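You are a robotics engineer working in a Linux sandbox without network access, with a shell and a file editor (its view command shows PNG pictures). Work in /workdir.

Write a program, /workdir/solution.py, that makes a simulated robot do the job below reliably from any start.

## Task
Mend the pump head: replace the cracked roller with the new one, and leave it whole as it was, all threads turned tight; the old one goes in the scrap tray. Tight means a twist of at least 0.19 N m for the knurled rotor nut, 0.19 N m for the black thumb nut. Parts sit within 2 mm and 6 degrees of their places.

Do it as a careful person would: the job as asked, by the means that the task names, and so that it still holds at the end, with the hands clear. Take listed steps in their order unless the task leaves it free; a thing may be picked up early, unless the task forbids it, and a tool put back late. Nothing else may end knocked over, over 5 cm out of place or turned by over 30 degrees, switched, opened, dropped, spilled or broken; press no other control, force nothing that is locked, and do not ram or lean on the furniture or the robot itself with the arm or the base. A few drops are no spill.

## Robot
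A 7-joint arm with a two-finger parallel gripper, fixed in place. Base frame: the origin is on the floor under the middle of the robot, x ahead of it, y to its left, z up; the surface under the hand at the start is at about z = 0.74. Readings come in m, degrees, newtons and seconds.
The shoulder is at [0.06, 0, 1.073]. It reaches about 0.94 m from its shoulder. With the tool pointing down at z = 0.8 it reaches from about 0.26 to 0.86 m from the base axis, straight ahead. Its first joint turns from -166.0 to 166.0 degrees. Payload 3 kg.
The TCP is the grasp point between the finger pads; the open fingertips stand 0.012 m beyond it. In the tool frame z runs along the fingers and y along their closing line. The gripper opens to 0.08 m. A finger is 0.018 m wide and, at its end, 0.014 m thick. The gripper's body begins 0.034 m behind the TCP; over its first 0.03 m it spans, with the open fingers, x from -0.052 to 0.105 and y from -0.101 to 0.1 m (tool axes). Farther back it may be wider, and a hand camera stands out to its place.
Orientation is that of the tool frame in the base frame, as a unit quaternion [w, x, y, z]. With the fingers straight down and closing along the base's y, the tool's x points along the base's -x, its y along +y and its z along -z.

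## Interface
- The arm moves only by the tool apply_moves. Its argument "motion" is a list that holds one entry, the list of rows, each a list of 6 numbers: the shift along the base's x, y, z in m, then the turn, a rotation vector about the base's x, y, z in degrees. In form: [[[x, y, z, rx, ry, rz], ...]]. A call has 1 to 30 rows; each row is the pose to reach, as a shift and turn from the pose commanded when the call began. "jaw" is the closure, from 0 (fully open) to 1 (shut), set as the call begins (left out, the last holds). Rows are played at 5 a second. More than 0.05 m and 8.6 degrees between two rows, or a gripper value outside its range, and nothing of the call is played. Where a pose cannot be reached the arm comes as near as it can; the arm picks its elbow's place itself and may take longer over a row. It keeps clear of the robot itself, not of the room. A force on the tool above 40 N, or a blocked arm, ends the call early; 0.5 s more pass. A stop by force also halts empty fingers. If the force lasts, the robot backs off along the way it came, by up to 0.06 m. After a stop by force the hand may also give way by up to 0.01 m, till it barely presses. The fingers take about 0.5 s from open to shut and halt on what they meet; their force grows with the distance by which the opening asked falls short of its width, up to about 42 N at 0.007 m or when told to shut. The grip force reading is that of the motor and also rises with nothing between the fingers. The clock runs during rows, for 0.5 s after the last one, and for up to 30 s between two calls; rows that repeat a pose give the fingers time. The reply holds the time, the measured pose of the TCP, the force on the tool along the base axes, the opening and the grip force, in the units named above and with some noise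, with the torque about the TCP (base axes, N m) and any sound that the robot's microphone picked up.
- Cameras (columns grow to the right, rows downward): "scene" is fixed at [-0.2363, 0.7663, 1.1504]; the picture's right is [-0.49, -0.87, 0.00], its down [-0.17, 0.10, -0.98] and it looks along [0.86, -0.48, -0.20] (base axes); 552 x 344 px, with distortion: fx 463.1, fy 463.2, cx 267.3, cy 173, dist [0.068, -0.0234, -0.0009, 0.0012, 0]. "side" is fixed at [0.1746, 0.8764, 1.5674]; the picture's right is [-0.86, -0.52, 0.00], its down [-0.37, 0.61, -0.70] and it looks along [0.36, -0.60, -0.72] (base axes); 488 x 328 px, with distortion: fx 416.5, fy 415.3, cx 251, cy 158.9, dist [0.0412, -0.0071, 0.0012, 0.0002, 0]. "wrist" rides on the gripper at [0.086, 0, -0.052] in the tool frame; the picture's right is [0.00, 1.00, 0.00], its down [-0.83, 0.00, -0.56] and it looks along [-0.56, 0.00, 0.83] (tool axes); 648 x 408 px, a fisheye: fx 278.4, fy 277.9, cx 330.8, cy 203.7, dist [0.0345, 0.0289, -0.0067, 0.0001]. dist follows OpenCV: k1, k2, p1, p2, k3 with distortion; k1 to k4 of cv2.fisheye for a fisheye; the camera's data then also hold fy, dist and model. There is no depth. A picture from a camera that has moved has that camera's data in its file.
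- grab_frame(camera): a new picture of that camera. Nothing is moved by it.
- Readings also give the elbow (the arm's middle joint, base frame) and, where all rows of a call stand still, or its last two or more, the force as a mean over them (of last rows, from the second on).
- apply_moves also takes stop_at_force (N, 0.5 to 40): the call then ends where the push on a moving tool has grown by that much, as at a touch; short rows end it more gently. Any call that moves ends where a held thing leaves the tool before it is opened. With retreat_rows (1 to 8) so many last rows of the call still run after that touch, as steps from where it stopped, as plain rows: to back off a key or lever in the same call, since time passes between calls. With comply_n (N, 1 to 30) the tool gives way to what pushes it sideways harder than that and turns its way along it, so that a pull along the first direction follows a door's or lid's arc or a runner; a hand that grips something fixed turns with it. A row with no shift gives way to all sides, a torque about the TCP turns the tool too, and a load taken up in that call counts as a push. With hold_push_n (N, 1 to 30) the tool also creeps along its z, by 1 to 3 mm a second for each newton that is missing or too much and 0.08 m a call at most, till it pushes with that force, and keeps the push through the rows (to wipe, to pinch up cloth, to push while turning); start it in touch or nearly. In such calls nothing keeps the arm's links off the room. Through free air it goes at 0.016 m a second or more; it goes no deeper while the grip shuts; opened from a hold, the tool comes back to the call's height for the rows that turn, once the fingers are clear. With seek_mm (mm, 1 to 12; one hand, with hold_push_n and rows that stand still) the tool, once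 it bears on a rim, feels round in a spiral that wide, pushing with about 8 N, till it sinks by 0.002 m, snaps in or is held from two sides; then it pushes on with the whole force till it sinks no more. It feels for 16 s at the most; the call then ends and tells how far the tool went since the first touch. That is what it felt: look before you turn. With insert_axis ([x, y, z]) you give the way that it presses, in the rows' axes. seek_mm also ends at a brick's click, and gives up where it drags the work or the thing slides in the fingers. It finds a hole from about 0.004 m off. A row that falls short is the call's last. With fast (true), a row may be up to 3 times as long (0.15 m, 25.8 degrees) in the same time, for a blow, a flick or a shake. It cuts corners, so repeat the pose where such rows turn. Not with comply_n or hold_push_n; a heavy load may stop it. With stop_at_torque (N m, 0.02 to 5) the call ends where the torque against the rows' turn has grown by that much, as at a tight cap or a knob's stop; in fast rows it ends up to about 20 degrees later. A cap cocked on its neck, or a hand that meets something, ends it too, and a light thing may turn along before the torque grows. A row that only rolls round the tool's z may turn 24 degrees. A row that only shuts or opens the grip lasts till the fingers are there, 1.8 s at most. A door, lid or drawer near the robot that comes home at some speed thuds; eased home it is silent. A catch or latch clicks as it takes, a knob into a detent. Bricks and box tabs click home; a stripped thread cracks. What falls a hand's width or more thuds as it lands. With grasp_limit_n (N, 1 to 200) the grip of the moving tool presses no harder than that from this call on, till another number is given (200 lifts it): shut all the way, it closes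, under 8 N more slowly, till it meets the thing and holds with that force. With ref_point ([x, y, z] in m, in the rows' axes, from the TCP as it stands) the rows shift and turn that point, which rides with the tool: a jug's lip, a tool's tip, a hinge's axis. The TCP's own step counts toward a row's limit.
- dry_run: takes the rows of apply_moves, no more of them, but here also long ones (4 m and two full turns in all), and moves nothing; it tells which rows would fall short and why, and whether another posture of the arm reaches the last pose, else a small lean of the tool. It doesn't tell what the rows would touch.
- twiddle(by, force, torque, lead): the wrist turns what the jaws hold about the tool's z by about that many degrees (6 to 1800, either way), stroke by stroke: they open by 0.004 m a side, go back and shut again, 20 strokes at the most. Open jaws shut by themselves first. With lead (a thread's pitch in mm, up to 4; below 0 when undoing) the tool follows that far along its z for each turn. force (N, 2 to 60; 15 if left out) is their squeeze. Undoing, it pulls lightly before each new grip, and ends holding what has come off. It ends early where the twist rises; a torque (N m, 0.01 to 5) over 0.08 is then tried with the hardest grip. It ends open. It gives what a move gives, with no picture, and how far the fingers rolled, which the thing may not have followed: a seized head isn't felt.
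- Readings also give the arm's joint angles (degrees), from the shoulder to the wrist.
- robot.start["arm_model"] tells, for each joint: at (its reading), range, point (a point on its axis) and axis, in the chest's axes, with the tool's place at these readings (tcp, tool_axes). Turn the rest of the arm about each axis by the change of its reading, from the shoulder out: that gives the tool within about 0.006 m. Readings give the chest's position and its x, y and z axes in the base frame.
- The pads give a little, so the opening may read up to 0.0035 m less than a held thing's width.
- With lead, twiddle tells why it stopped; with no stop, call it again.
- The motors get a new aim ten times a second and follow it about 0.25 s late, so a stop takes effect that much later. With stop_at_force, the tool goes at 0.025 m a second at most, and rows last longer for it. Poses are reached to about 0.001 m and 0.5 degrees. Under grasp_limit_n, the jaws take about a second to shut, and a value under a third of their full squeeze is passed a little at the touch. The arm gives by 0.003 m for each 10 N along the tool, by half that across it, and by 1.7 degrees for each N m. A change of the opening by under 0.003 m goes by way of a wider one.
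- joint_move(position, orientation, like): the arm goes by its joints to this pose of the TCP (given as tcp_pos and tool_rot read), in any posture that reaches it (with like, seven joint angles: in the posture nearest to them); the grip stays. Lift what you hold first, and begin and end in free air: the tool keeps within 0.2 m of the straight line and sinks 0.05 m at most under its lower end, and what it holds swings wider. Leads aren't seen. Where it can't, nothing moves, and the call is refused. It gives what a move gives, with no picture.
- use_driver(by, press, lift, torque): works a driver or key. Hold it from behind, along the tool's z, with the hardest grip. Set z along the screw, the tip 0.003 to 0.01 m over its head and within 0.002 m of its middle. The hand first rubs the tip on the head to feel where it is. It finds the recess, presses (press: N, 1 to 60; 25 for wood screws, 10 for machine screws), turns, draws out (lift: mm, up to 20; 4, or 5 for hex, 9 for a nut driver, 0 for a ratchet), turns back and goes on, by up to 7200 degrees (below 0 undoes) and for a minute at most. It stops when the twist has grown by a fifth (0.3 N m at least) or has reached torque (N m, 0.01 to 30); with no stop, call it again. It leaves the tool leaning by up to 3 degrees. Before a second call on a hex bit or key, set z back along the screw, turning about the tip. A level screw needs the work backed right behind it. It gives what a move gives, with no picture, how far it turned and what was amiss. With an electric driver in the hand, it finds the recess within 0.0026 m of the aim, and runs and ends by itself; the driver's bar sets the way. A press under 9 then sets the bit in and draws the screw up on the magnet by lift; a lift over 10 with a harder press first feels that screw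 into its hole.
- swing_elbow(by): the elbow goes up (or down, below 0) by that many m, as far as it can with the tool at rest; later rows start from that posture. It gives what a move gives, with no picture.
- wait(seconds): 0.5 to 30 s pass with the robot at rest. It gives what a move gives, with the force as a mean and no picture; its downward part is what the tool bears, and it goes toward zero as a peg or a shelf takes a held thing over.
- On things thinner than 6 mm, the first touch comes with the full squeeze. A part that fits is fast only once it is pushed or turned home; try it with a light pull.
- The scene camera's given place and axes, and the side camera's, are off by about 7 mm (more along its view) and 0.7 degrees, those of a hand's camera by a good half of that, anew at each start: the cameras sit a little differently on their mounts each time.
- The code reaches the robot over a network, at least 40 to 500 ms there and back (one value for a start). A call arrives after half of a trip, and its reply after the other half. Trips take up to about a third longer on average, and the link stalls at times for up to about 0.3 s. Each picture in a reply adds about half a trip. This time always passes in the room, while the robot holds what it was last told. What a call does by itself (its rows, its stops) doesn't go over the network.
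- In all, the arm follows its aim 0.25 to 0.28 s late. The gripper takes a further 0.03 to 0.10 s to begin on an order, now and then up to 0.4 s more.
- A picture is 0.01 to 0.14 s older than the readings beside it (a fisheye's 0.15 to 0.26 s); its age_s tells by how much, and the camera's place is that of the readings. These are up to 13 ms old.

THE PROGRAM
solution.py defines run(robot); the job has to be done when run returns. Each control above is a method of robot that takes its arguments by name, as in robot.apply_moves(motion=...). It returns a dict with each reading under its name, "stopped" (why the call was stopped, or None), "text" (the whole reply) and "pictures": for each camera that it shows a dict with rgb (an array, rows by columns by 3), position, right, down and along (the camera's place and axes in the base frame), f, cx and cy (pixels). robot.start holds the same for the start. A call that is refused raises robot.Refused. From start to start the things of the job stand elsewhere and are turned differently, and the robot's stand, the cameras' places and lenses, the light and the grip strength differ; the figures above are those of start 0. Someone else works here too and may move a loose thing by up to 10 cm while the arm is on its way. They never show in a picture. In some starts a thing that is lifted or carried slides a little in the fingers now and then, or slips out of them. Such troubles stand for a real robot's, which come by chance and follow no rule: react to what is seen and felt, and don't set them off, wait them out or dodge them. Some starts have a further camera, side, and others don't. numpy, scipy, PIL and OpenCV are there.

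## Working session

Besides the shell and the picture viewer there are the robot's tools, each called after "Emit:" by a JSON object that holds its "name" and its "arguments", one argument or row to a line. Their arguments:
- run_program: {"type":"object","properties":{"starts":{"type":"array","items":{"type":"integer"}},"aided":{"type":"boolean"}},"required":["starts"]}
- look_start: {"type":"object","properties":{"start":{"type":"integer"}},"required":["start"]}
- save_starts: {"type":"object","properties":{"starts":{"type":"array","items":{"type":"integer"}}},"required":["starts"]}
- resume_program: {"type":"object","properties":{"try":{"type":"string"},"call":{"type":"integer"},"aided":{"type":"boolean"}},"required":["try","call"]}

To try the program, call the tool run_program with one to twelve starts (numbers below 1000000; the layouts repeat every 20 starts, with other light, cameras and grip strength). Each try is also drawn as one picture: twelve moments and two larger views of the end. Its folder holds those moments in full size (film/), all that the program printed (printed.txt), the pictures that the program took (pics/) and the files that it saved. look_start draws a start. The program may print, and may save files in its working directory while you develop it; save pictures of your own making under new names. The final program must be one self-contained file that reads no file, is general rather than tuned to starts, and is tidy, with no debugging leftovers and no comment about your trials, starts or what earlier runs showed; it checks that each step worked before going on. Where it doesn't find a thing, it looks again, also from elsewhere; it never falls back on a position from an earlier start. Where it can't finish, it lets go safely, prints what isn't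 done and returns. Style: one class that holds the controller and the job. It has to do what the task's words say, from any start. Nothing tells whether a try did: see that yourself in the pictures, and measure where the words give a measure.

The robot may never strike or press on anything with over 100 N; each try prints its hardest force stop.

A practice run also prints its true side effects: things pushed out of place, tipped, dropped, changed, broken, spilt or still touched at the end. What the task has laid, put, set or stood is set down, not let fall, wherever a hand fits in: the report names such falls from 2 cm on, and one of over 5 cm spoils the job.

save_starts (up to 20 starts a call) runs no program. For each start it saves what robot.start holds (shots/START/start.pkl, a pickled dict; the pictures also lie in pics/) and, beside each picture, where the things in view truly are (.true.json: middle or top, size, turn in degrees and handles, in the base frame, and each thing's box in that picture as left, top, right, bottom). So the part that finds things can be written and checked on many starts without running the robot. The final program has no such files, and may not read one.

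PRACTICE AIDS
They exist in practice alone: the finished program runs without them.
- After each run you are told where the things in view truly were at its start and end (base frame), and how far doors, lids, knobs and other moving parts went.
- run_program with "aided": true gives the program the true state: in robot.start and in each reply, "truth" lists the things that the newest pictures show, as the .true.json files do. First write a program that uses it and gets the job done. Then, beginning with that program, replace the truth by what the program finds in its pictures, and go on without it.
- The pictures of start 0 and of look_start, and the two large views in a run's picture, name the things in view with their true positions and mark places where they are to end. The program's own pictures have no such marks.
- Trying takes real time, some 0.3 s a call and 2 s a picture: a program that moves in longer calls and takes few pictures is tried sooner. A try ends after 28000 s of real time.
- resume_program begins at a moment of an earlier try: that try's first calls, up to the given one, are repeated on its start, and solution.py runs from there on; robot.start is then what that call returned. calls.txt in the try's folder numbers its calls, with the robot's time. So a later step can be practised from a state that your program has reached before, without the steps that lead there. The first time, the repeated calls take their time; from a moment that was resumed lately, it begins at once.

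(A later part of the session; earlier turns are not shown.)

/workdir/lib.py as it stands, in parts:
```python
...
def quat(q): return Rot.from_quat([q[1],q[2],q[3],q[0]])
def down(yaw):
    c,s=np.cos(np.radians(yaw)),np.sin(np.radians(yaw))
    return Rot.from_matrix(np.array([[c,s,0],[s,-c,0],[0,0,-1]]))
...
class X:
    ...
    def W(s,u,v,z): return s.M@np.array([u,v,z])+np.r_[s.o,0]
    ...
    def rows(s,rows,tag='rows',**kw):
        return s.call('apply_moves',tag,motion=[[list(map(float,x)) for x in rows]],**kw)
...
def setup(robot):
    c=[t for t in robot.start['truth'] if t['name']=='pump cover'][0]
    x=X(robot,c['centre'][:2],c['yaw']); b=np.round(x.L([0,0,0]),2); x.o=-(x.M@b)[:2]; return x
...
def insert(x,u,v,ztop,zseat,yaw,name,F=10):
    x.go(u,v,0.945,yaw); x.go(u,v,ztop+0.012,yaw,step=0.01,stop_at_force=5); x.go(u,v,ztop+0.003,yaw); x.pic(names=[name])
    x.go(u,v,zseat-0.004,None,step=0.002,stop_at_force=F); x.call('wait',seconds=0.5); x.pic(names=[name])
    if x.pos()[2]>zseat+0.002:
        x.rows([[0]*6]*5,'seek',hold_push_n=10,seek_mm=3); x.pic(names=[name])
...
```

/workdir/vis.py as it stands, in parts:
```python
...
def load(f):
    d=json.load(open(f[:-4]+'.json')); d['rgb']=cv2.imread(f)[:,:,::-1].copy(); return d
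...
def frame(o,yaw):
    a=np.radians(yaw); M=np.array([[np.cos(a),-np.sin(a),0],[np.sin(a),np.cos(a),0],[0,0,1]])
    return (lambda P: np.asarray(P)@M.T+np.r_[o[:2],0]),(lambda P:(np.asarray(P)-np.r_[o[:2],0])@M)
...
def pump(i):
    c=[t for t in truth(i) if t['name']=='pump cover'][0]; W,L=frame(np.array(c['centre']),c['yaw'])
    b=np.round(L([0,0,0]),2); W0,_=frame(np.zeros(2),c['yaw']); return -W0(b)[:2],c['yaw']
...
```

Emit:
{"name": "resume_program", "arguments": {
  "try": "005_start3",
  "call": 198,
  "aided": true
}}

```text
start 3: the program ran to its end; ended at 910 s after 239 calls; force stops 0; side effects: rp nut is still touched; picture: runs/007_start3/film.png
truly, at the start (base frame, m): roller middle [0.563, 0.464, 0.831], turned -45.0 degrees; roller middle [0.519, 0.452, 0.831], turned -45.0 degrees; roller middle [0.555, 0.259, 0.753], turned 39.0 degrees; rotor plate middle [0.548, 0.449, 0.853], turned -45.0 degrees; pump cover middle [0.544, 0.445, 0.899], turned -45.0 degrees; nylon spacer middle [0.496, 0.494, 0.897], turned -45.0 degrees; nylon spacer middle [0.593, 0.397, 0.897], turned -45.0 degrees; knurled rotor nut middle [0.544, 0.445, 0.868], turned -45.0 degrees; black thumb nut middle [0.496, 0.494, 0.907], turned -45.0 degrees; black thumb nut middle [0.593, 0.397, 0.907], turned -45.0 degrees; cracked roller middle [0.551, 0.42, 0.831], turned -45.0 degrees; scrap top [0.687, 0.285, 0.744], turned -41.0 degrees
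truly, at the end (base frame, m): roller middle [0.563, 0.464, 0.831], turned -45.0 degrees; roller middle [0.519, 0.452, 0.831], turned -45.0 degrees; roller middle [0.555, 0.259, 0.753], turned 39.0 degrees; rotor plate middle [0.548, 0.449, 0.853], turned -45.0 degrees; pump cover middle [0.545, 0.446, 0.899], turned -45.0 degrees; nylon spacer middle [0.361, 0.233, 0.744], turned -47.0 degrees; nylon spacer middle [0.593, 0.396, 0.897], turned -68.0 degrees; knurled rotor nut middle [0.354, 0.326, 0.746], turned -83.0 degrees; black thumb nut middle [0.403, 0.276, 0.746], turned -89.0 degrees; black thumb nut middle [0.593, 0.396, 0.907], turned 100.0 degrees; cracked roller middle [0.551, 0.42, 0.831], turned -45.0 degrees; scrap top [0.687, 0.285, 0.744], turned -41.0 degrees; roller pump middle [0.545, 0.445, 0.826], turned -45.0 degrees; scrap tray middle [0.687, 0.285, 0.751], turned -41.0 degrees; pump leaflet middle [0.788, 0.548, 0.873], turned -32.0 degrees; spares dish middle [0.389, 0.573, 0.746], turned -39.0 degrees
  t=866 p=[ 69.2  -0.2 914.7] y=-108.4 F=[-0.1 -0.3  0.1] Mz=0.14 w=24.3  
say   t=867 p=[ 69.2  -0.2 914.7] y=-110.3 F=[-0.1  0.2 -0.1] Mz=0.15 w=24.3  
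say   t=869 p=[ 69.2  -0.2 914.6] y=-112.3 F=[ 0.3 -0.1  0. ] Mz=0.14 w=24.3  
say   t=870 p=[ 69.2  -0.2 914.6] y=-114.1 F=[0.7 0.1 0.3] Mz=0.19 w=24.3  
    truth black thumb nut [ 69.3  -0.7 907. ] 170.0 0 [0.901, 0.914]
    truth black thumb nut [ 69.3  -0.7 907. ] 170.0 0 [0.901, 0.914]
rel   t=881 p=[ 69.5   0.5 912.7] y=-93.8 F=[3.4 2.5 0.1] Mz=0.22 w=24.9  
rel   t=882 p=[ 69.6   0.4 912.7] y=-97.4 F=[ 3.   3.  -0.1] Mz=0.35 w=24.7  
rel   t=883 p=[ 69.6   0.4 912.7] y=-101.2 F=[3.5 0.8 0.7] Mz=0.41 w=24.7  
rel   t=885 p=[ 69.7   0.4 912.7] y=-105.5 F=[ 3.9  0.4 -0.2] Mz=0.43 w=24.7  
rel   t=886 p=[ 69.4  -0.4 912.7] y=-109.5 F=[2.1 0.1 0.8] Mz=0.36 w=24.9  
rel   t=887 p=[ 69.6   0.1 912.7] y=-113.4 F=[ 2.2 -0.8  0.8] Mz=0.4 w=25.3  
rel   t=888 p=[ 69.6   0.1 912.7] y=-117.8 F=[0.1 0.7 0.2] Mz=0.3 w=25.3  
rel   t=889 p=[ 69.8   0.2 912.8] y=-122.1 F=[ 1.3  1.3 -0.4] Mz=0.15 w=25.1  
rel   t=890 p=[ 69.5  -0.4 912.8] y=-126.2 F=[ 2.1 -1.1  0.5] Mz=0.09 w=24.3  
rel   t=892 p=[ 69.9  -0.  912.8] y=-129.8 F=[ 1.5 -0.2  1.6] Mz=0.3 w=24.2  
rel   t=893 p=[ 69.9   0.6 912.7] y=-133.5 F=[ 3.4 -3.4  1.3] Mz=0.39 w=24.2  
rel   t=894 p=[ 69.7   0.3 912.7] y=-137.2 F=[ 4.5 -0.2  0.2] Mz=0.52 w=24.2  
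rel   t=895 p=[ 69.7   0.1 912.6] y=-141.3 F=[ 3.7 -0.5  1.3] Mz=0.52 w=24.3  
rel   t=896 p=[ 69.7   0.1 912.6] y=-145.4 F=[ 3.9 -1.3  0.2] Mz=0.5 w=24.9  
rel   t=897 p=[ 69.4  -0.4 912.6] y=-149.4 F=[ 2.2 -5.2  1.4] Mz=0.3 w=25.0  
rel   t=898 p=[ 69.7  -0.4 912.6] y=-153.8 F=[ 3.3 -2.3  0.6] Mz=0.29 w=25.0  
rel   t=899 p=[ 69.7  -0.3 912.6] y=-157.7 F=[ 3.7 -1.7  0.6] Mz=0.19 w=25.1  
rel   t=900 p=[ 69.7  -0.3 912.5] y=-162.0 F=[ 2.8 -4.1  1.8] Mz=0.14 w=25.0  
rel   t=902 p=[ 69.7  -0.4 912.5] y=-165.9 F=[ 2.  -1.8 -0.4] Mz=0.14 w=24.4  
rel   t=903 p=[ 69.2  -0.4 912.5] y=-169.4 F=[ 3.1 -3.4  0.9] Mz=0.43 w=24.4  
rel   t=904 p=[ 68.2  -0.6 912.4] y=-173.3 F=[-0.7  1.1  0.8] Mz=0.41 w=24.5  
rel   t=905 p=[ 69.   -0.4 912.6] y=-177.6 F=[-1.1 -0.4  0.1] Mz=0.45 w=24.8  
rel   t=906 p=[ 69.4  -0.4 912.7] y=178.3 F=[ 0.9 -4.3  1. ] Mz=0.37 w=25.3  
rel   t=908 p=[ 68.9  -0.4 912.6] y=174.4 F=[ 0.4 -2.6 -0.6] Mz=0.3 w=25.3  
rel   t=909 p=[ 69.1  -0.4 912.6] y=170.4 F=[-0.1  0.8  0.8] Mz=0.12 w=25.0  
    truth black thumb nut [ 69.3  -0.7 907. ] 145.0 0 [0.901, 0.914]
real 645.7538471221924 03:58:37
```

```bash
cd /workdir; d=$(ls -d runs/* | tail -1); head -n -12 $d/printed.txt | cut -c1-250
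```

```text
dict_keys(['stopped', 'text', 'time_s', 'tcp_pos', 'tool_rot', 'ft_force', 'mean force', 'moment', 'grip_width', 'grasp_force', 'joint angles', 'elbow', 'chest position', 'chest axes', 'stops so far', 'truth', 'pictures'])
    truth rotor plate [  0.    4.9 853. ] 0.0 0 [0.844, 0.861]
    truth rotor plate [  0.    4.9 883. ] 0.0 0 [0.874, 0.891]
    truth rotor plate [ 151.3 -244.   761. ] 0.0 0 [0.752, 0.769]
rel   t=467 p=[ 151.3 -248.8  759.3] y=-44.7 F=[-0.7 -0.6  1.4] Mz=-0.01 w=24.7 r 6: TOUCH 
    truth rotor plate [ 151.3 -244.   748. ] 0.0 0 [0.74, 0.757]
    truth rotor plate [ 151.3 -244.   748. ] 0.0 0 [0.74, 0.757]
    truth rotor plate [ 149.9 -244.   799. ] 0.0 0 [0.79, 0.807]
== trial rotor plate 0 0 0
say   t=497 p=[  0.1   0.8 896.9] y=-45.0 F=[ 0.4 -0.  -0.5] Mz=0.01 w=24.8  
rel   t=498 p=[  0.    0.6 890.6] y=-45.0 F=[ 0.8  0.4 -0.3] Mz=0.04 w=24.8 r 4: TOUCH 
seek  t=518 p=[  0.3  -0.  863.1] y=-44.2 F=[ 0.2 -0.1  6.5] Mz=0.02 w=24.8  
    truth rotor plate [ -0.7   5.7 853. ] 0.0 1 [0.844, 0.862]
== trial rotor plate 0 0 2
say   t=522 p=[ -0.1  -0.3 896.1] y=-43.1 F=[0.  0.8 0. ] Mz=0.02 w=24.8  
rel   t=525 p=[  0.3  -0.4 863.9] y=-43.2 F=[0.1 0.5 0.2] Mz=-0.04 w=24.8 r 11: TOUCH 
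    truth rotor plate [ -0.7   5.7 853. ] 1.0 2 [0.843, 0.863]
== trial rotor plate 0 0 5
say   t=531 p=[  0.3  -0.7 896.1] y=-39.9 F=[ 0.1 -0.  -1. ] Mz=0.01 w=24.8  
rel   t=534 p=[ -0.4  -0.4 869.8] y=-39.9 F=[ 0.1 -0.9  0.8] Mz=0.04 w=24.8 r 10: TOUCH 
seek  t=541 p=[  0.7  -1.  863.6] y=-42.9 F=[ 1.1 -0.6  6.8] Mz=0.0 w=24.8 r 5: it sank and bears again, or is held from two sides; the commanded pose is now the measured one 
    truth rotor plate [  0.    4.9 854. ] 1.0 2 [0.844, 0.865]
== trial rotor plate 1.5 0 0
say   t=547 p=[  1.8   0.1 896.1] y=-45.2 F=[-0.3 -0.8 -0.4] Mz=0.01 w=24.8  
rel   t=549 p=[  0.9  -0.1 879.7] y=-45.2 F=[-2.5 -1.9  1.9] Mz=-0.01 w=24.8 r 6: TOUCH 
seek  t=554 p=[  0.5  -0.8 863.8] y=-45.0 F=[-1.7 -0.9  4.8] Mz=-0.01 w=24.8 r 5: it sank and bears again, or is held from two sides; the commanded pose is now the measured one 
    truth rotor plate [  0.    4.9 854. ] -1.0 2 [0.844, 0.864]
== trial rotor plate 0 1.5 0
say   t=559 p=[  0.1   1.6 896.1] y=-44.9 F=[ 0.3  0.3 -0.4] Mz=-0.02 w=24.8  
rel   t=561 p=[  0.3   1.7 890.7] y=-44.9 F=[0.2 0.1 0.8] Mz=0.03 w=24.8 r 3: TOUCH 
seek  t=567 p=[  0.6  -0.8 863.1] y=-44.7 F=[ 0.2 -0.   4.8] Mz=0.01 w=24.8 r 5: it sank and bears again, or is held from two sides; the commanded pose is now the measured one 
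    truth rotor plate [  0.    4.9 854. ] -1.0 2 [0.844, 0.863]
== trial rotor plate 0 0 0
say   t=573 p=[  0.1  -0.1 896.1] y=-44.9 F=[-0.2 -0.8 -0.1] Mz=0.0 w=24.8  
rel   t=576 p=[  0.5  -0.2 863.8] y=-44.8 F=[-0.3 -1.1  0.7] Mz=-0.01 w=24.8 r 11: TOUCH 
    truth rotor plate [  0.    4.9 854. ] -1.0 1 [0.845, 0.863]
    truth rotor plate [  0.    4.9 853. ] -1.0 0 [0.844, 0.861]
    truth pump cover [-200.1 -248.9  751. ] 0.0 0 [0.74, 0.762]
    truth pump cover [-200.1 -248.9  800. ] 0.0 0 [0.789, 0.811]
== trial pump cover 0 0 0
say   t=605 p=[  0.2   0.1 936.2] y=-90.1 F=[-0.1  0.3 -0.8] Mz=-0.05 w=22.8  
rel   t=606 p=[  0.1   0.5 930.7] y=-90.2 F=[-0.3  0.3 -0.9] Mz=0.02 w=22.8 r 4: TOUCH 
seek  t=612 p=[ -0.1  -0.5 907.6] y=-89.5 F=[ 0.1 -0.6  3.9] Mz=-0.02 w=22.8 r 5: it sank and bears again, or is held from two sides; the commanded pose is now the measured one 
    truth pump cover [  0.    0.7 899. ] 0.0 0 [0.888, 0.91]
== trial pump cover 0 0 0.7
say   t=616 p=[ -0.2  -0.4 935.7] y=-89.4 F=[ 0.4  0.2 -1.2] Mz=-0.01 w=22.8  
rel   t=619 p=[ -0.2  -0.2 907.8] y=-89.4 F=[ 0.7 -0.   0. ] Mz=-0.01 w=22.8 r 9: TOUCH 
    truth pump cover [  0.    0.7 899. ] 0.0 0 [0.888, 0.91]
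== trial pump cover 0 0 1.5
say   t=625 p=[ -0.6  -0.4 935.2] y=-88.5 F=[-0.6  0.8 -2.5] Mz=-0.02 w=22.8  
rel   t=628 p=[  0.1  -1.  907.5] y=-88.6 F=[ 0.5 -1.5  0.5] Mz=-0.07 w=22.8 r 9: TOUCH 
    truth pump cover [  0.7   0.  899. ] 1.0 0 [0.888, 0.91]
== trial pump cover 1.5 0 0
say   t=633 p=[  1.6  -0.5 935.6] y=-90.3 F=[ 0.4 -1.  -1.2] Mz=0.03 w=22.8  
rel   t=635 p=[  1.9   0.1 931.6] y=-90.5 F=[-0.4 -0.6  0.2] Mz=-0.02 w=22.8 r 4: TOUCH 
seek  t=640 p=[  2.9   0.6 920.1] y=-90.1 F=[ 1.  -0.7  5.2] Mz=0.01 w=22.8 r 5: it sank and bears again, or is held from two sides; the commanded pose is now the measured one 
    truth pump cover [  2.1   1.4 912. ] -1.0 9 [0.887, 0.937]
== trial pump cover 0 1.5 0
say   t=646 p=[ -0.5   1.6 935.4] y=-90.3 F=[-0.6  0.7 -1.5] Mz=0.01 w=22.8  
rel   t=648 p=[ -0.5   1.5 929.2] y=-90.3 F=[ 0.7 -1.  -1.9] Mz=-0.03 w=23.2 r 4: TOUCH 
seek  t=656 p=[  2.8   3.3 919.8] y=-90.7 F=[ 2.1 -0.6  6.2] Mz=0.02 w=23.2 r 5: it sank and bears again, or is held from two sides; the commanded pose is now the measured one 
    truth pump cover [  2.1   4.2 912. ] -3.0 10 [0.884, 0.94]
== trial pump cover 0 0 0
say   t=661 p=[ -0.6   0.8 935.9] y=-90.1 F=[ 0.2  0.6 -0.5] Mz=0.02 w=23.2  
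rel   t=663 p=[ -0.2   1.5 930.8] y=-90.1 F=[0.6 0.6 1.1] Mz=0.02 w=22.8 r 4: TOUCH 
seek  t=668 p=[  2.9   3.  919.4] y=-89.9 F=[1.6 0.5 5.2] Mz=-0.02 w=22.8 r 5: it sank and bears again, or is held from two sides; the commanded pose is now the measured one 
    truth pump cover [  1.4   3.5 912. ] -3.0 10 [0.884, 0.94]
    truth pump cover [  1.4   3.5 912. ] -3.0 10 [0.885, 0.939]
    truth nylon spacer [  80.6 -280.7  744. ] 0.0 0 [0.74, 0.748]
    truth nylon spacer [  79.9 -281.4  795. ] 0.0 0 [0.791, 0.799]
== trial nylon spacer 0 0 0
say   t=697 p=[ 68.5  -0.4 929.5] y=-89.7 F=[ 0.3 -0.3  0.8] Mz=-0.01 w=15.7  
rel   t=699 p=[ 68.8   0.6 910.9] y=-89.8 F=[0.4 4.  0.8] Mz=-0.03 w=15.7 r 7: TOUCH 
seek  t=708 p=[ 69.4  -0.6 905.3] y=-89.8 F=[0.7 1.  7.1] Mz=-0.03 w=14.4 r 5: it sank and bears again, or is held from two sides; the commanded pose is now the measured one 
    truth nylon spacer [ 69.3  -0.7 898. ] -21.0 0 [0.894, 0.903]
== trial nylon spacer 1 0 0
say   t=712 p=[ 69.4  -0.5 928.8] y=-90.3 F=[ 0.4 -0.1  0. ] Mz=0.0 w=14.4  
    truth nylon spacer [ 69.3  -0.7 898. ] -22.0 0 [0.894, 0.902]
== trial nylon spacer 2 0 0
say   t=720 p=[ 71.3  -0.4 930.2] y=-89.8 F=[-0.9 -0.1  0.6] Mz=0.0 w=14.4  
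rel   t=722 p=[ 71.6  -0.4 922.5] y=-89.8 F=[ 0.6 -0.2  0.7] Mz=-0.01 w=14.4 r 4: TOUCH 
seek  t=728 p=[ 68.4  -0.6 905.3] y=-89.8 F=[0.5 0.  6.1] Mz=0.03 w=14.4 r 5: it sank and bears again, or is held from two sides; the commanded pose is now the measured one 
    truth nylon spacer [ 68.6  -1.4 899. ] -22.0 1 [0.895, 0.903]
== trial nylon spacer 0 2 0
say   t=734 p=[ 68.7   1.7 928.9] y=-90.3 F=[-0.6  0.3 -0.5] Mz=0.02 w=14.4  
rel   t=735 p=[ 69.4   2.  922.1] y=-90.3 F=[ 0.6 -0.1 -0.1] Mz=0.0 w=14.4 r 4: TOUCH 
seek  t=741 p=[ 69.6  -0.  905.2] y=-90.2 F=[-0.4  0.   5.6] Mz=-0.02 w=14.4 r 5: it sank and bears again, or is held from two sides; the commanded pose is now the measured one 
    truth nylon spacer [ 69.3  -0.7 899. ] -23.0 5 [0.894, 0.904]
== trial nylon spacer 0 0 0
say   t=746 p=[ 68.3  -0.1 929.2] y=-89.7 F=[ 0.8  0.4 -0.3] Mz=0.0 w=14.4  
    truth nylon spacer [ 68.6  -0.  899. ] -22.0 5 [0.894, 0.904]
    truth nylon spacer [ 68.6  -0.  897. ] -22.0 0 [0.893, 0.901]
    truth black thumb nut [  79.2 -219.9  746. ] -21.0 0 [0.74, 0.753]
    truth black thumb nut [  79.2 -219.9  796. ] -20.0 0 [0.79, 0.803]
    truth black thumb nut [ 69.3  -0.7 924. ] 190.0 1 [0.917, 0.93]
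go    t=780 p=[ 69.   -0.3 920.3] y=120.0 F=[-0.1  0.1 -0.6] Mz=-0.04 w=24.5 r 7: TOUCH 
    truth black thumb nut [ 68.6  -0.  913. ] 192.0 0 [0.907, 0.92]
push  t=784 p=[ 68.9  -0.2 920.3] y=120.0 F=[ 1.8 -3.4  3.4] Mz=-0.06 w=24.5  
turns 0.7957808445244205
    truth black thumb nut [ 68.6  -0.  913. ] -94.0 0 [0.906, 0.919]
turns 1.5745792432102967
    truth black thumb nut [ 68.6  -0.  912. ] -13.0 0 [0.905, 0.918]
turns 2.3513464462098628
turns 3.1271407754619873
turns 3.9046837758955526
    truth black thumb nut [ 69.3  -0.7 909. ] -132.0 0 [0.903, 0.916]
turns 4.6818950200730685
turns 5.458260341044452
roll  t=856 p=[ 69.3  -0.1 914.7] y=-98.7 F=[ 0.5 -0.1  0.8] Mz=-0.05 w=24.3 r 12: the torque grew by the amount asked; the commanded pose is now the measured one 
turns 6.034656449113748
say   t=859 p=[ 69.2  -0.1 914.7] y=-100.4 F=[-0.2  0.   0. ] Mz=0.11 w=24.3  
say   t=861 p=[ 69.2  -0.1 914.7] y=-102.4 F=[-0.   0.1  0.4] Mz=0.03 w=24.3  
say   t=862 p=[ 69.2  -0.2 914.7] y=-104.4 F=[ 0.2 -0.1  0.1] Mz=0.06 w=24.3  
say   t=864 p=[ 69.2  -0.2 914.7] y=-106.3 F=[ 0.1 -0.2  0.1] Mz=0.13 w=24.3  
say   t=866 p=[ 69.2  -0.2 914.7] y=-108.4 F=[-0.1 -0.3  0.1] Mz=0.14 w=24.3  
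say   t=867 p=[ 69.2  -0.2 914.7] y=-110.3 F=[-0.1  0.2 -0.1] Mz=0.15 w=24.3  
say   t=869 p=[ 69.2  -0.2 914.6] y=-112.3 F=[ 0.3 -0.1  0. ] Mz=0.14 w=24.3  
say   t=870 p=[ 69.2  -0.2 914.6] y=-114.1 F=[0.7 0.1 0.3] Mz=0.19 w=24.3  
    truth black thumb nut [ 69.3  -0.7 907. ] 170.0 0 [0.901, 0.914]
    truth black thumb nut [ 69.3  -0.7 907. ] 170.0 0 [0.901, 0.914]
rel   t=881 p=[ 69.5   0.5 912.7] y=-93.8 F=[3.4 2.5 0.1] Mz=0.22 w=24.9  
rel   t=882 p=[ 69.6   0.4 912.7] y=-97.4 F=[ 3.   3.  -0.1] Mz=0.35 w=24.7  
rel   t=883 p=[ 69.6   0.4 912.7] y=-101.2 F=[3.5 0.8 0.7] Mz=0.41 w=24.7  
rel   t=885 p=[ 69.7   0.4 912.7] y=-105.5 F=[ 3.9  0.4 -0.2] Mz=0.43 w=24.7  
rel   t=886 p=[ 69.4  -0.4 912.7] y=-109.5 F=[2.1 0.1 0.8] Mz=0.36 w=24.9  
rel   t=887 p=[ 69.6   0.1 912.7] y=-113.4 F=[ 2.2 -0.8  0.8] Mz=0.4 w=25.3  
rel   t=888 p=[ 69.6   0.1 912.7] y=-117.8 F=[0.1 0.7 0.2] Mz=0.3 w=25.3  
rel   t=889 p=[ 69.8   0.2 912.8] y=-122.1 F=[ 1.3  1.3 -0.4] Mz=0.15 w=25.1  
rel   t=890 p=[ 69.5  -0.4 912.8] y=-126.2 F=[ 2.1 -1.1  0.5] Mz=0.09 w=24.3  
rel   t=892 p=[ 69.9  -0.  912.8] y=-129.8 F=[ 1.5 -0.2  1.6] Mz=0.3 w=24.2  
rel   t=893 p=[ 69.9   0.6 912.7] y=-133.5 F=[ 3.4 -3.4  1.3] Mz=0.39 w=24.2  
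rel   t=894 p=[ 69.7   0.3 912.7] y=-137.2 F=[ 4.5 -0.2  0.2] Mz=0.52 w=24.2  
rel   t=895 p=[ 69.7   0.1 912.6] y=-141.3 F=[ 3.7 -0.5  1.3] Mz=0.52 w=24.3  
rel   t=896 p=[ 69.7   0.1 912.6] y=-145.4 F=[ 3.9 -1.3  0.2] Mz=0.5 w=24.9  
rel   t=897 p=[ 69.4  -0.4 912.6] y=-149.4 F=[ 2.2 -5.2  1.4] Mz=0.3 w=25.0  
```

```bash
cd /workdir; cat > solution.py <<'EOF'
import sys,time,pickle; sys.path.insert(0,'/workdir')
from lib import *
def run(robot):
    x=setup(robot); rng=np.random.default_rng(1)
    p0=np.array(x.r['tcp_pos']); tgt=x.W(0,-0.05,1.0); d=tgt-p0
    x.rows([np.r_[d*(i+1)/20,0,0,0] for i in range(20)]); cmd=tgt.copy(); log=[]
    def mv(d,n=1,hold=0,rv=(0,0,0),**kw):
        nonlocal cmd
        d=np.array(d,float); x.rows([np.r_[d,rv]*(i+1)/n for i in range(n)]+[np.r_[d,rv]]*hold,**kw); cmd=cmd+d
        print(np.round(d*1000,2),n,hold,rv if any(rv) else '','err',np.round((x.r['tcp_pos']-cmd)*1000,2),np.round((quat(x.r['tool_rot'])*down(180).inv()).as_rotvec(degrees=True),2))
    mv([0,0,0])
    for i in range(10): mv([0.0002,0,0])
    for i in range(6): mv([-0.0003,0.0003,0])
    for i in range(8): mv(rng.normal(0,0.003,3))
    for i in range(6): mv(rng.normal(0,0.02,3),3,2)
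    for i in range(4): mv([0,0,-0.004],2,stop_at_force=4)
    for i in range(7): mv([0,0,0],rv=(0,0,0.15))
    for i in range(4): mv([0,0,0],rv=(0.15,0,0))
EOF
python3 - <<'EOF'
import cv2,numpy as np
a=[cv2.imread('/workdir/shots/19/pics/000_scene.png')[0:180,320:552],cv2.imread('/workdir/shots/17/pics/000_side.png')[60:240,190:422],cv2.imread('/workdir/shots/11/pics/000_side.png')[20:200,200:432],cv2.imread('/workdir/shots/4/pics/000_scene.png')[0:180,300:532],cv2.imread('/workdir/shots/0/pics/000_side.png')[70:250,256:488],cv2.imread('/workdir/shots/6/pics/000_side.png')[20:200,220:452]]
a=[cv2.resize(i,None,fx=2.3,fy=2.3,interpolation=cv2.INTER_CUBIC) for i in a]
cv2.imwrite('/workdir/tmp/a.png',np.vstack([np.hstack(a[:3]),np.hstack(a[3:])]))
EOF
```

```text
(no output)
```

Emit:
{"name": "run_program", "arguments": {
  "starts": [3],
  "aided": true
}}

```text
start 3: the program ran to its end; ended at 62 s after 47 calls; force stops 0; side effects: none; picture: runs/008_start3/film.png
truly, at the start (base frame, m): roller middle [0.563, 0.464, 0.831], turned -45.0 degrees; roller middle [0.519, 0.452, 0.831], turned -45.0 degrees; roller middle [0.555, 0.259, 0.753], turned 39.0 degrees; rotor plate middle [0.548, 0.449, 0.853], turned -45.0 degrees; pump cover middle [0.544, 0.445, 0.899], turned -45.0 degrees; nylon spacer middle [0.496, 0.494, 0.897], turned -45.0 degrees; nylon spacer middle [0.593, 0.397, 0.897], turned -45.0 degrees; knurled rotor nut middle [0.544, 0.445, 0.868], turned -45.0 degrees; black thumb nut middle [0.496, 0.494, 0.907], turned -45.0 degrees; black thumb nut middle [0.593, 0.397, 0.907], turned -45.0 degrees; cracked roller middle [0.551, 0.42, 0.831], turned -45.0 degrees; scrap top [0.687, 0.285, 0.744], turned -41.0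 degrees
truly, at the end (base frame, m): roller middle [0.563, 0.464, 0.831], turned -45.0 degrees; roller middle [0.519, 0.452, 0.831], turned -45.0 degrees; roller middle [0.555, 0.259, 0.753], turned 39.0 degrees; rotor plate middle [0.548, 0.449, 0.853], turned -45.0 degrees; pump cover middle [0.544, 0.445, 0.899], turned -45.0 degrees; nylon spacer middle [0.496, 0.494, 0.897], turned -45.0 degrees; nylon spacer middle [0.593, 0.397, 0.897], turned -45.0 degrees; knurled rotor nut middle [0.544, 0.445, 0.868], turned -45.0 degrees; black thumb nut middle [0.496, 0.494, 0.907], turned -45.0 degrees; black thumb nut middle [0.593, 0.397, 0.907], turned -45.0 degrees; cracked roller middle [0.551, 0.42, 0.831], turned -45.0 degrees; scrap top [0.687, 0.285, 0.744], turned -41.0 degrees; roller pump middle [0.544, 0.445, 0.826], turned -45.0 degrees; scrap tray middle [0.687, 0.285, 0.751], turned -41.0 degrees; spares dish middle [0.389, 0.573, 0.746], turned -39.0 degrees; pump leaflet middle [0.788, 0.548, 0.873], turned -32.0 degrees
.32 -0.2 ] [0. 0. 0.]
[0.2 0.  0. ] 1 0  err [-0.12 -0.32 -0.2 ] [0. 0. 0.]
[0.2 0.  0. ] 1 0  err [ 0.38 -0.42  0.1 ] [0. 0. 0.]
[0.2 0.  0. ] 1 0  err [ 0.18 -0.42  0.  ] [0. 0. 0.]
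[0.2 0.  0. ] 1 0  err [-0.02 -0.42  0.  ] [0. 0. 0.]
[0.2 0.  0. ] 1 0  err [-0.22 -0.42  0.  ] [0. 0. 0.]
[0.2 0.  0. ] 1 0  err [-0.42 -0.42  0.  ] [0. 0. 0.]
[-0.3  0.3  0. ] 1 0  err [ 0.18  0.38 -0.1 ] [0. 0. 0.]
[-0.3  0.3  0. ] 1 0  err [ 0.48  0.08 -0.2 ] [0. 0. 0.]
[-0.3  0.3  0. ] 1 0  err [-0.42 -0.22 -0.2 ] [0. 0. 0.]
[-0.3  0.3  0. ] 1 0  err [-0.02 -0.52 -0.2 ] [0. 0. 0.]
[-0.3  0.3  0. ] 1 0  err [0.28 0.08 0.1 ] [0. 0. 0.]
[-0.3  0.3  0. ] 1 0  err [ 0.58 -0.32  0.1 ] [0. 0. 0.]
[1.04 2.46 0.99] 1 0  err [ 0.05 -0.19  0.11] [0. 0. 0.]
[-3.91  2.72  1.34] 1 0  err [ 0.06 -0.5  -0.13] [0. 0. 0.]
[-1.61  1.74  1.09] 1 0  err [ 0.27  0.45 -0.02] [0. 0. 0.]
[0.88 0.09 1.64] 1 0  err [ 0.48  0.27 -0.46] [0. 0. 0.]
[-2.21 -0.49 -1.45] 1 0  err [ 0.19 -0.14 -0.22] [0. 0. 0.]
[ 1.8   0.12 -0.88] 1 0  err [ 0.4  -0.56 -0.44] [0. 0. 0.]
[-2.35 -0.77  0.02] 1 0  err [ 0.44  0.31 -0.76] [0. 0. 0.]
[-0.83  3.88  3.02] 1 0  err [ 0.17 -0.27 -0.19] [0. 0. 0.]
[-54.22 -37.78  -3.5 ] 3 2  err [-0.31  0.21 -0.19] [0. 0. 0.]
[-8.44  4.27  4.35] 3 2  err [ 0.74 -0.07 -1.14] [0. 0. 0.]
[ 42.36 -22.24  -7.55] 3 2  err [ 0.48 -0.02 -0.08] [0. 0. 0.]
[40.86 12.93 13.26] 3 2  err [ 1.02 -0.96  0.05] [0. 0. 0.]
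[-10.28 -32.96   3.35] 3 2  err [ 0.4  -0.1  -0.09] [0. 0. 0.]
[  2.18 -24.55 -13.66] 3 2  err [ 0.22 -0.25 -0.53] [0. 0. 0.]
[ 0.  0. -4.] 2 0  err [ 0.32  0.05 -0.23] [0. 0. 0.]
[ 0.  0. -4.] 2 0  err [ 0.22 -0.15 -1.23] [0. 0. 0.]
[ 0.  0. -4.] 2 0  err [ 0.42  0.15 -0.33] [0. 0. 0.]
[ 0.  0. -4.] 2 0  err [ 0.22  0.15 -0.13] [0. 0. 0.]
[0. 0. 0.] 1 0 (0, 0, 0.15) err [ 0.22  0.15 -0.13] [0. 0. 0.]
[0. 0. 0.] 1 0 (0, 0, 0.15) err [ 0.22  0.15 -0.13] [0. 0. 0.]
[0. 0. 0.] 1 0 (0, 0, 0.15) err [ 0.22  0.15 -0.13] [0.   0.   0.46]
[0. 0. 0.] 1 0 (0, 0, 0.15) err [ 0.22  0.15 -0.13] [0.   0.   0.46]
[0. 0. 0.] 1 0 (0, 0, 0.15) err [ 0.22  0.15 -0.13] [0.   0.   0.46]
[0. 0. 0.] 1 0 (0, 0, 0.15) err [ 0.22  0.15 -0.13] [0.   0.   1.03]
[0. 0. 0.] 1 0 (0, 0, 0.15) err [ 0.22  0.15 -0.13] [0.   0.   1.03]
[0. 0. 0.] 1 0 (0.15, 0, 0) err [ 0.22  0.15 -0.13] [0.   0.   1.03]
[0. 0. 0.] 1 0 (0.15, 0, 0) err [ 0.22  0.15 -0.13] [0.   0.   1.03]
[0. 0. 0.] 1 0 (0.15, 0, 0) err [ 0.02 -0.25 -0.33] [ 0.46 -0.    1.03]
[0. 0. 0.] 1 0 (0.15, 0, 0) err [ 0.12 -0.15 -0.23] [ 0.46 -0.11  1.03]
```

```bash
cd /workdir; d=$(ls -d runs/* | tail -1); head -n 24 $d/printed.txt | cut -c1-250
```

```text
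[0. 0. 0.] 1 0  err [ 0.78 -0.32 -0.2 ] [0. 0. 0.]
[0.2 0.  0. ] 1 0  err [ 0.58 -0.32 -0.2 ] [0. 0. 0.]
[0.2 0.  0. ] 1 0  err [ 0.48 -0.32 -0.2 ] [0. 0. 0.]
[0.2 0.  0. ] 1 0  err [ 0.28 -0.32 -0.2 ] [0. 0. 0.]
[0.2 0.  0. ] 1 0  err [-0.02 -0.32 -0.2 ] [0. 0. 0.]
[0.2 0.  0. ] 1 0  err [-0.12 -0.32 -0.2 ] [0. 0. 0.]
[0.2 0.  0. ] 1 0  err [ 0.38 -0.42  0.1 ] [0. 0. 0.]
[0.2 0.  0. ] 1 0  err [ 0.18 -0.42  0.  ] [0. 0. 0.]
[0.2 0.  0. ] 1 0  err [-0.02 -0.42  0.  ] [0. 0. 0.]
[0.2 0.  0. ] 1 0  err [-0.22 -0.42  0.  ] [0. 0. 0.]
[0.2 0.  0. ] 1 0  err [-0.42 -0.42  0.  ] [0. 0. 0.]
[-0.3  0.3  0. ] 1 0  err [ 0.18  0.38 -0.1 ] [0. 0. 0.]
[-0.3  0.3  0. ] 1 0  err [ 0.48  0.08 -0.2 ] [0. 0. 0.]
[-0.3  0.3  0. ] 1 0  err [-0.42 -0.22 -0.2 ] [0. 0. 0.]
[-0.3  0.3  0. ] 1 0  err [-0.02 -0.52 -0.2 ] [0. 0. 0.]
[-0.3  0.3  0. ] 1 0  err [0.28 0.08 0.1 ] [0. 0. 0.]
[-0.3  0.3  0. ] 1 0  err [ 0.58 -0.32  0.1 ] [0. 0. 0.]
[1.04 2.46 0.99] 1 0  err [ 0.05 -0.19  0.11] [0. 0. 0.]
[-3.91  2.72  1.34] 1 0  err [ 0.06 -0.5  -0.13] [0. 0. 0.]
[-1.61  1.74  1.09] 1 0  err [ 0.27  0.45 -0.02] [0. 0. 0.]
[0.88 0.09 1.64] 1 0  err [ 0.48  0.27 -0.46] [0. 0. 0.]
[-2.21 -0.49 -1.45] 1 0  err [ 0.19 -0.14 -0.22] [0. 0. 0.]
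[ 1.8   0.12 -0.88] 1 0  err [ 0.4  -0.56 -0.44] [0. 0. 0.]
[-2.35 -0.77  0.02] 1 0  err [ 0.44  0.31 -0.76] [0. 0. 0.]
```

View /workdir/tmp/a.png

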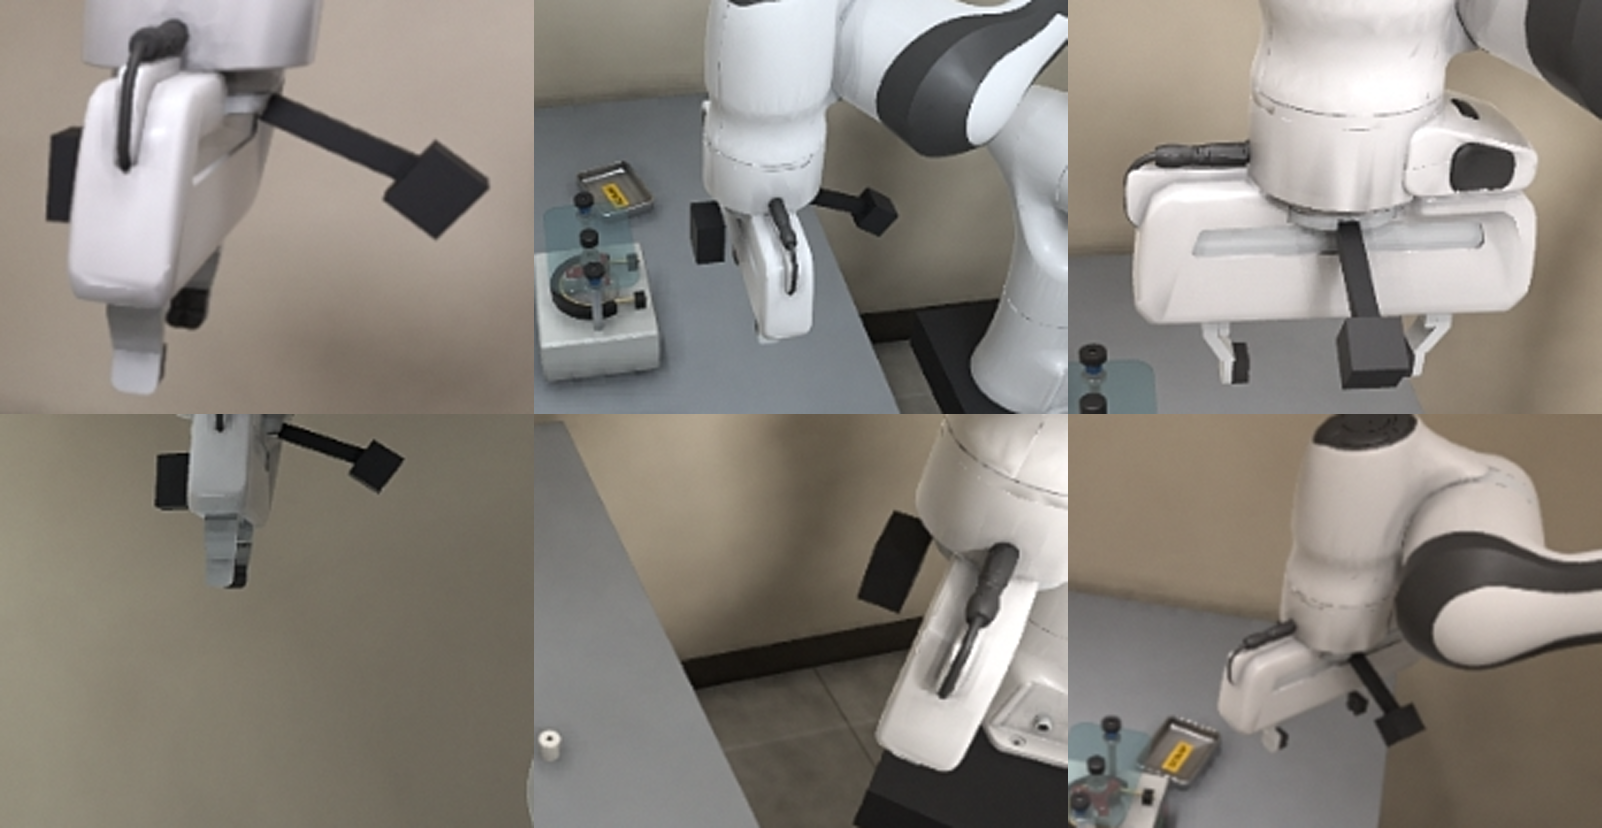

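```bash
cd /workdir; python3 - <<'EOF'
from vis import *
import os
for d,i in [('006_start3',3),('005_start10',10),('007_start3',3)]:
    o,yaw=pump(i);W,L=frame(o,yaw);out=[]
    for f in sorted(glob.glob(f'runs/{d}/pics/*wrist.png')):
        p=json.load(open(f[:-4]+'.json')); c=L(p['position'])
        if c[1]<-0.18 and c[2]<0.95: out.append((os.path.basename(f)[:3],np.round(c*1000).astype(int).tolist()))
    print(d,out)
EOF
```

```text
006_start3 [('252', [61, -211, 830]), ('257', [61, -212, 858]), ('293', [139, -211, 881]), ('295', [139, -210, 846]), ('297', [140, -209, 820]), ('300', [139, -212, 869]), ('317', [61, -212, 871]), ('319', [62, -211, 838]), ('321', [61, -210, 831]), ('325', [61, -210, 862]), ('341', [-49, -309, 866]), ('344', [-52, -307, 830]), ('346', [-51, -306, 806]), ('349', [-50, -308, 856])]
005_start10 [('060', [78, -305, 816]), ('064', [77, -306, 834]), ('081', [80, -366, 816]), ('085', [80, -366, 834]), ('131', [21, -305, 817]), ('136', [20, -307, 834]), ('150', [20, -366, 819]), ('155', [22, -366, 835]), ('169', [-201, -336, 825]), ('174', [-200, -335, 841]), ('224', [-51, -308, 817]), ('228', [-51, -307, 837])]
007_start3 [('253', [213, -310, 824]), ('257', [212, -310, 842]), ('261', [211, -313, 873]), ('263', [211, -311, 837]), ('265', [212, -312, 811]), ('268', [211, -310, 861]), ('312', [-200, -338, 871]), ('314', [-200, -336, 838]), ('316', [-200, -336, 812]), ('319', [-199, -336, 861]), ('361', [81, -367, 866]), ('364', [80, -366, 831]), ('366', [79, -365, 805]), ('369', [79, -366, 856]), ('405', [80, -306, 867]), ('407', [81, -306, 831]), ('409', [80, -307, 805]), ('412', [79, -306, 855])]
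```

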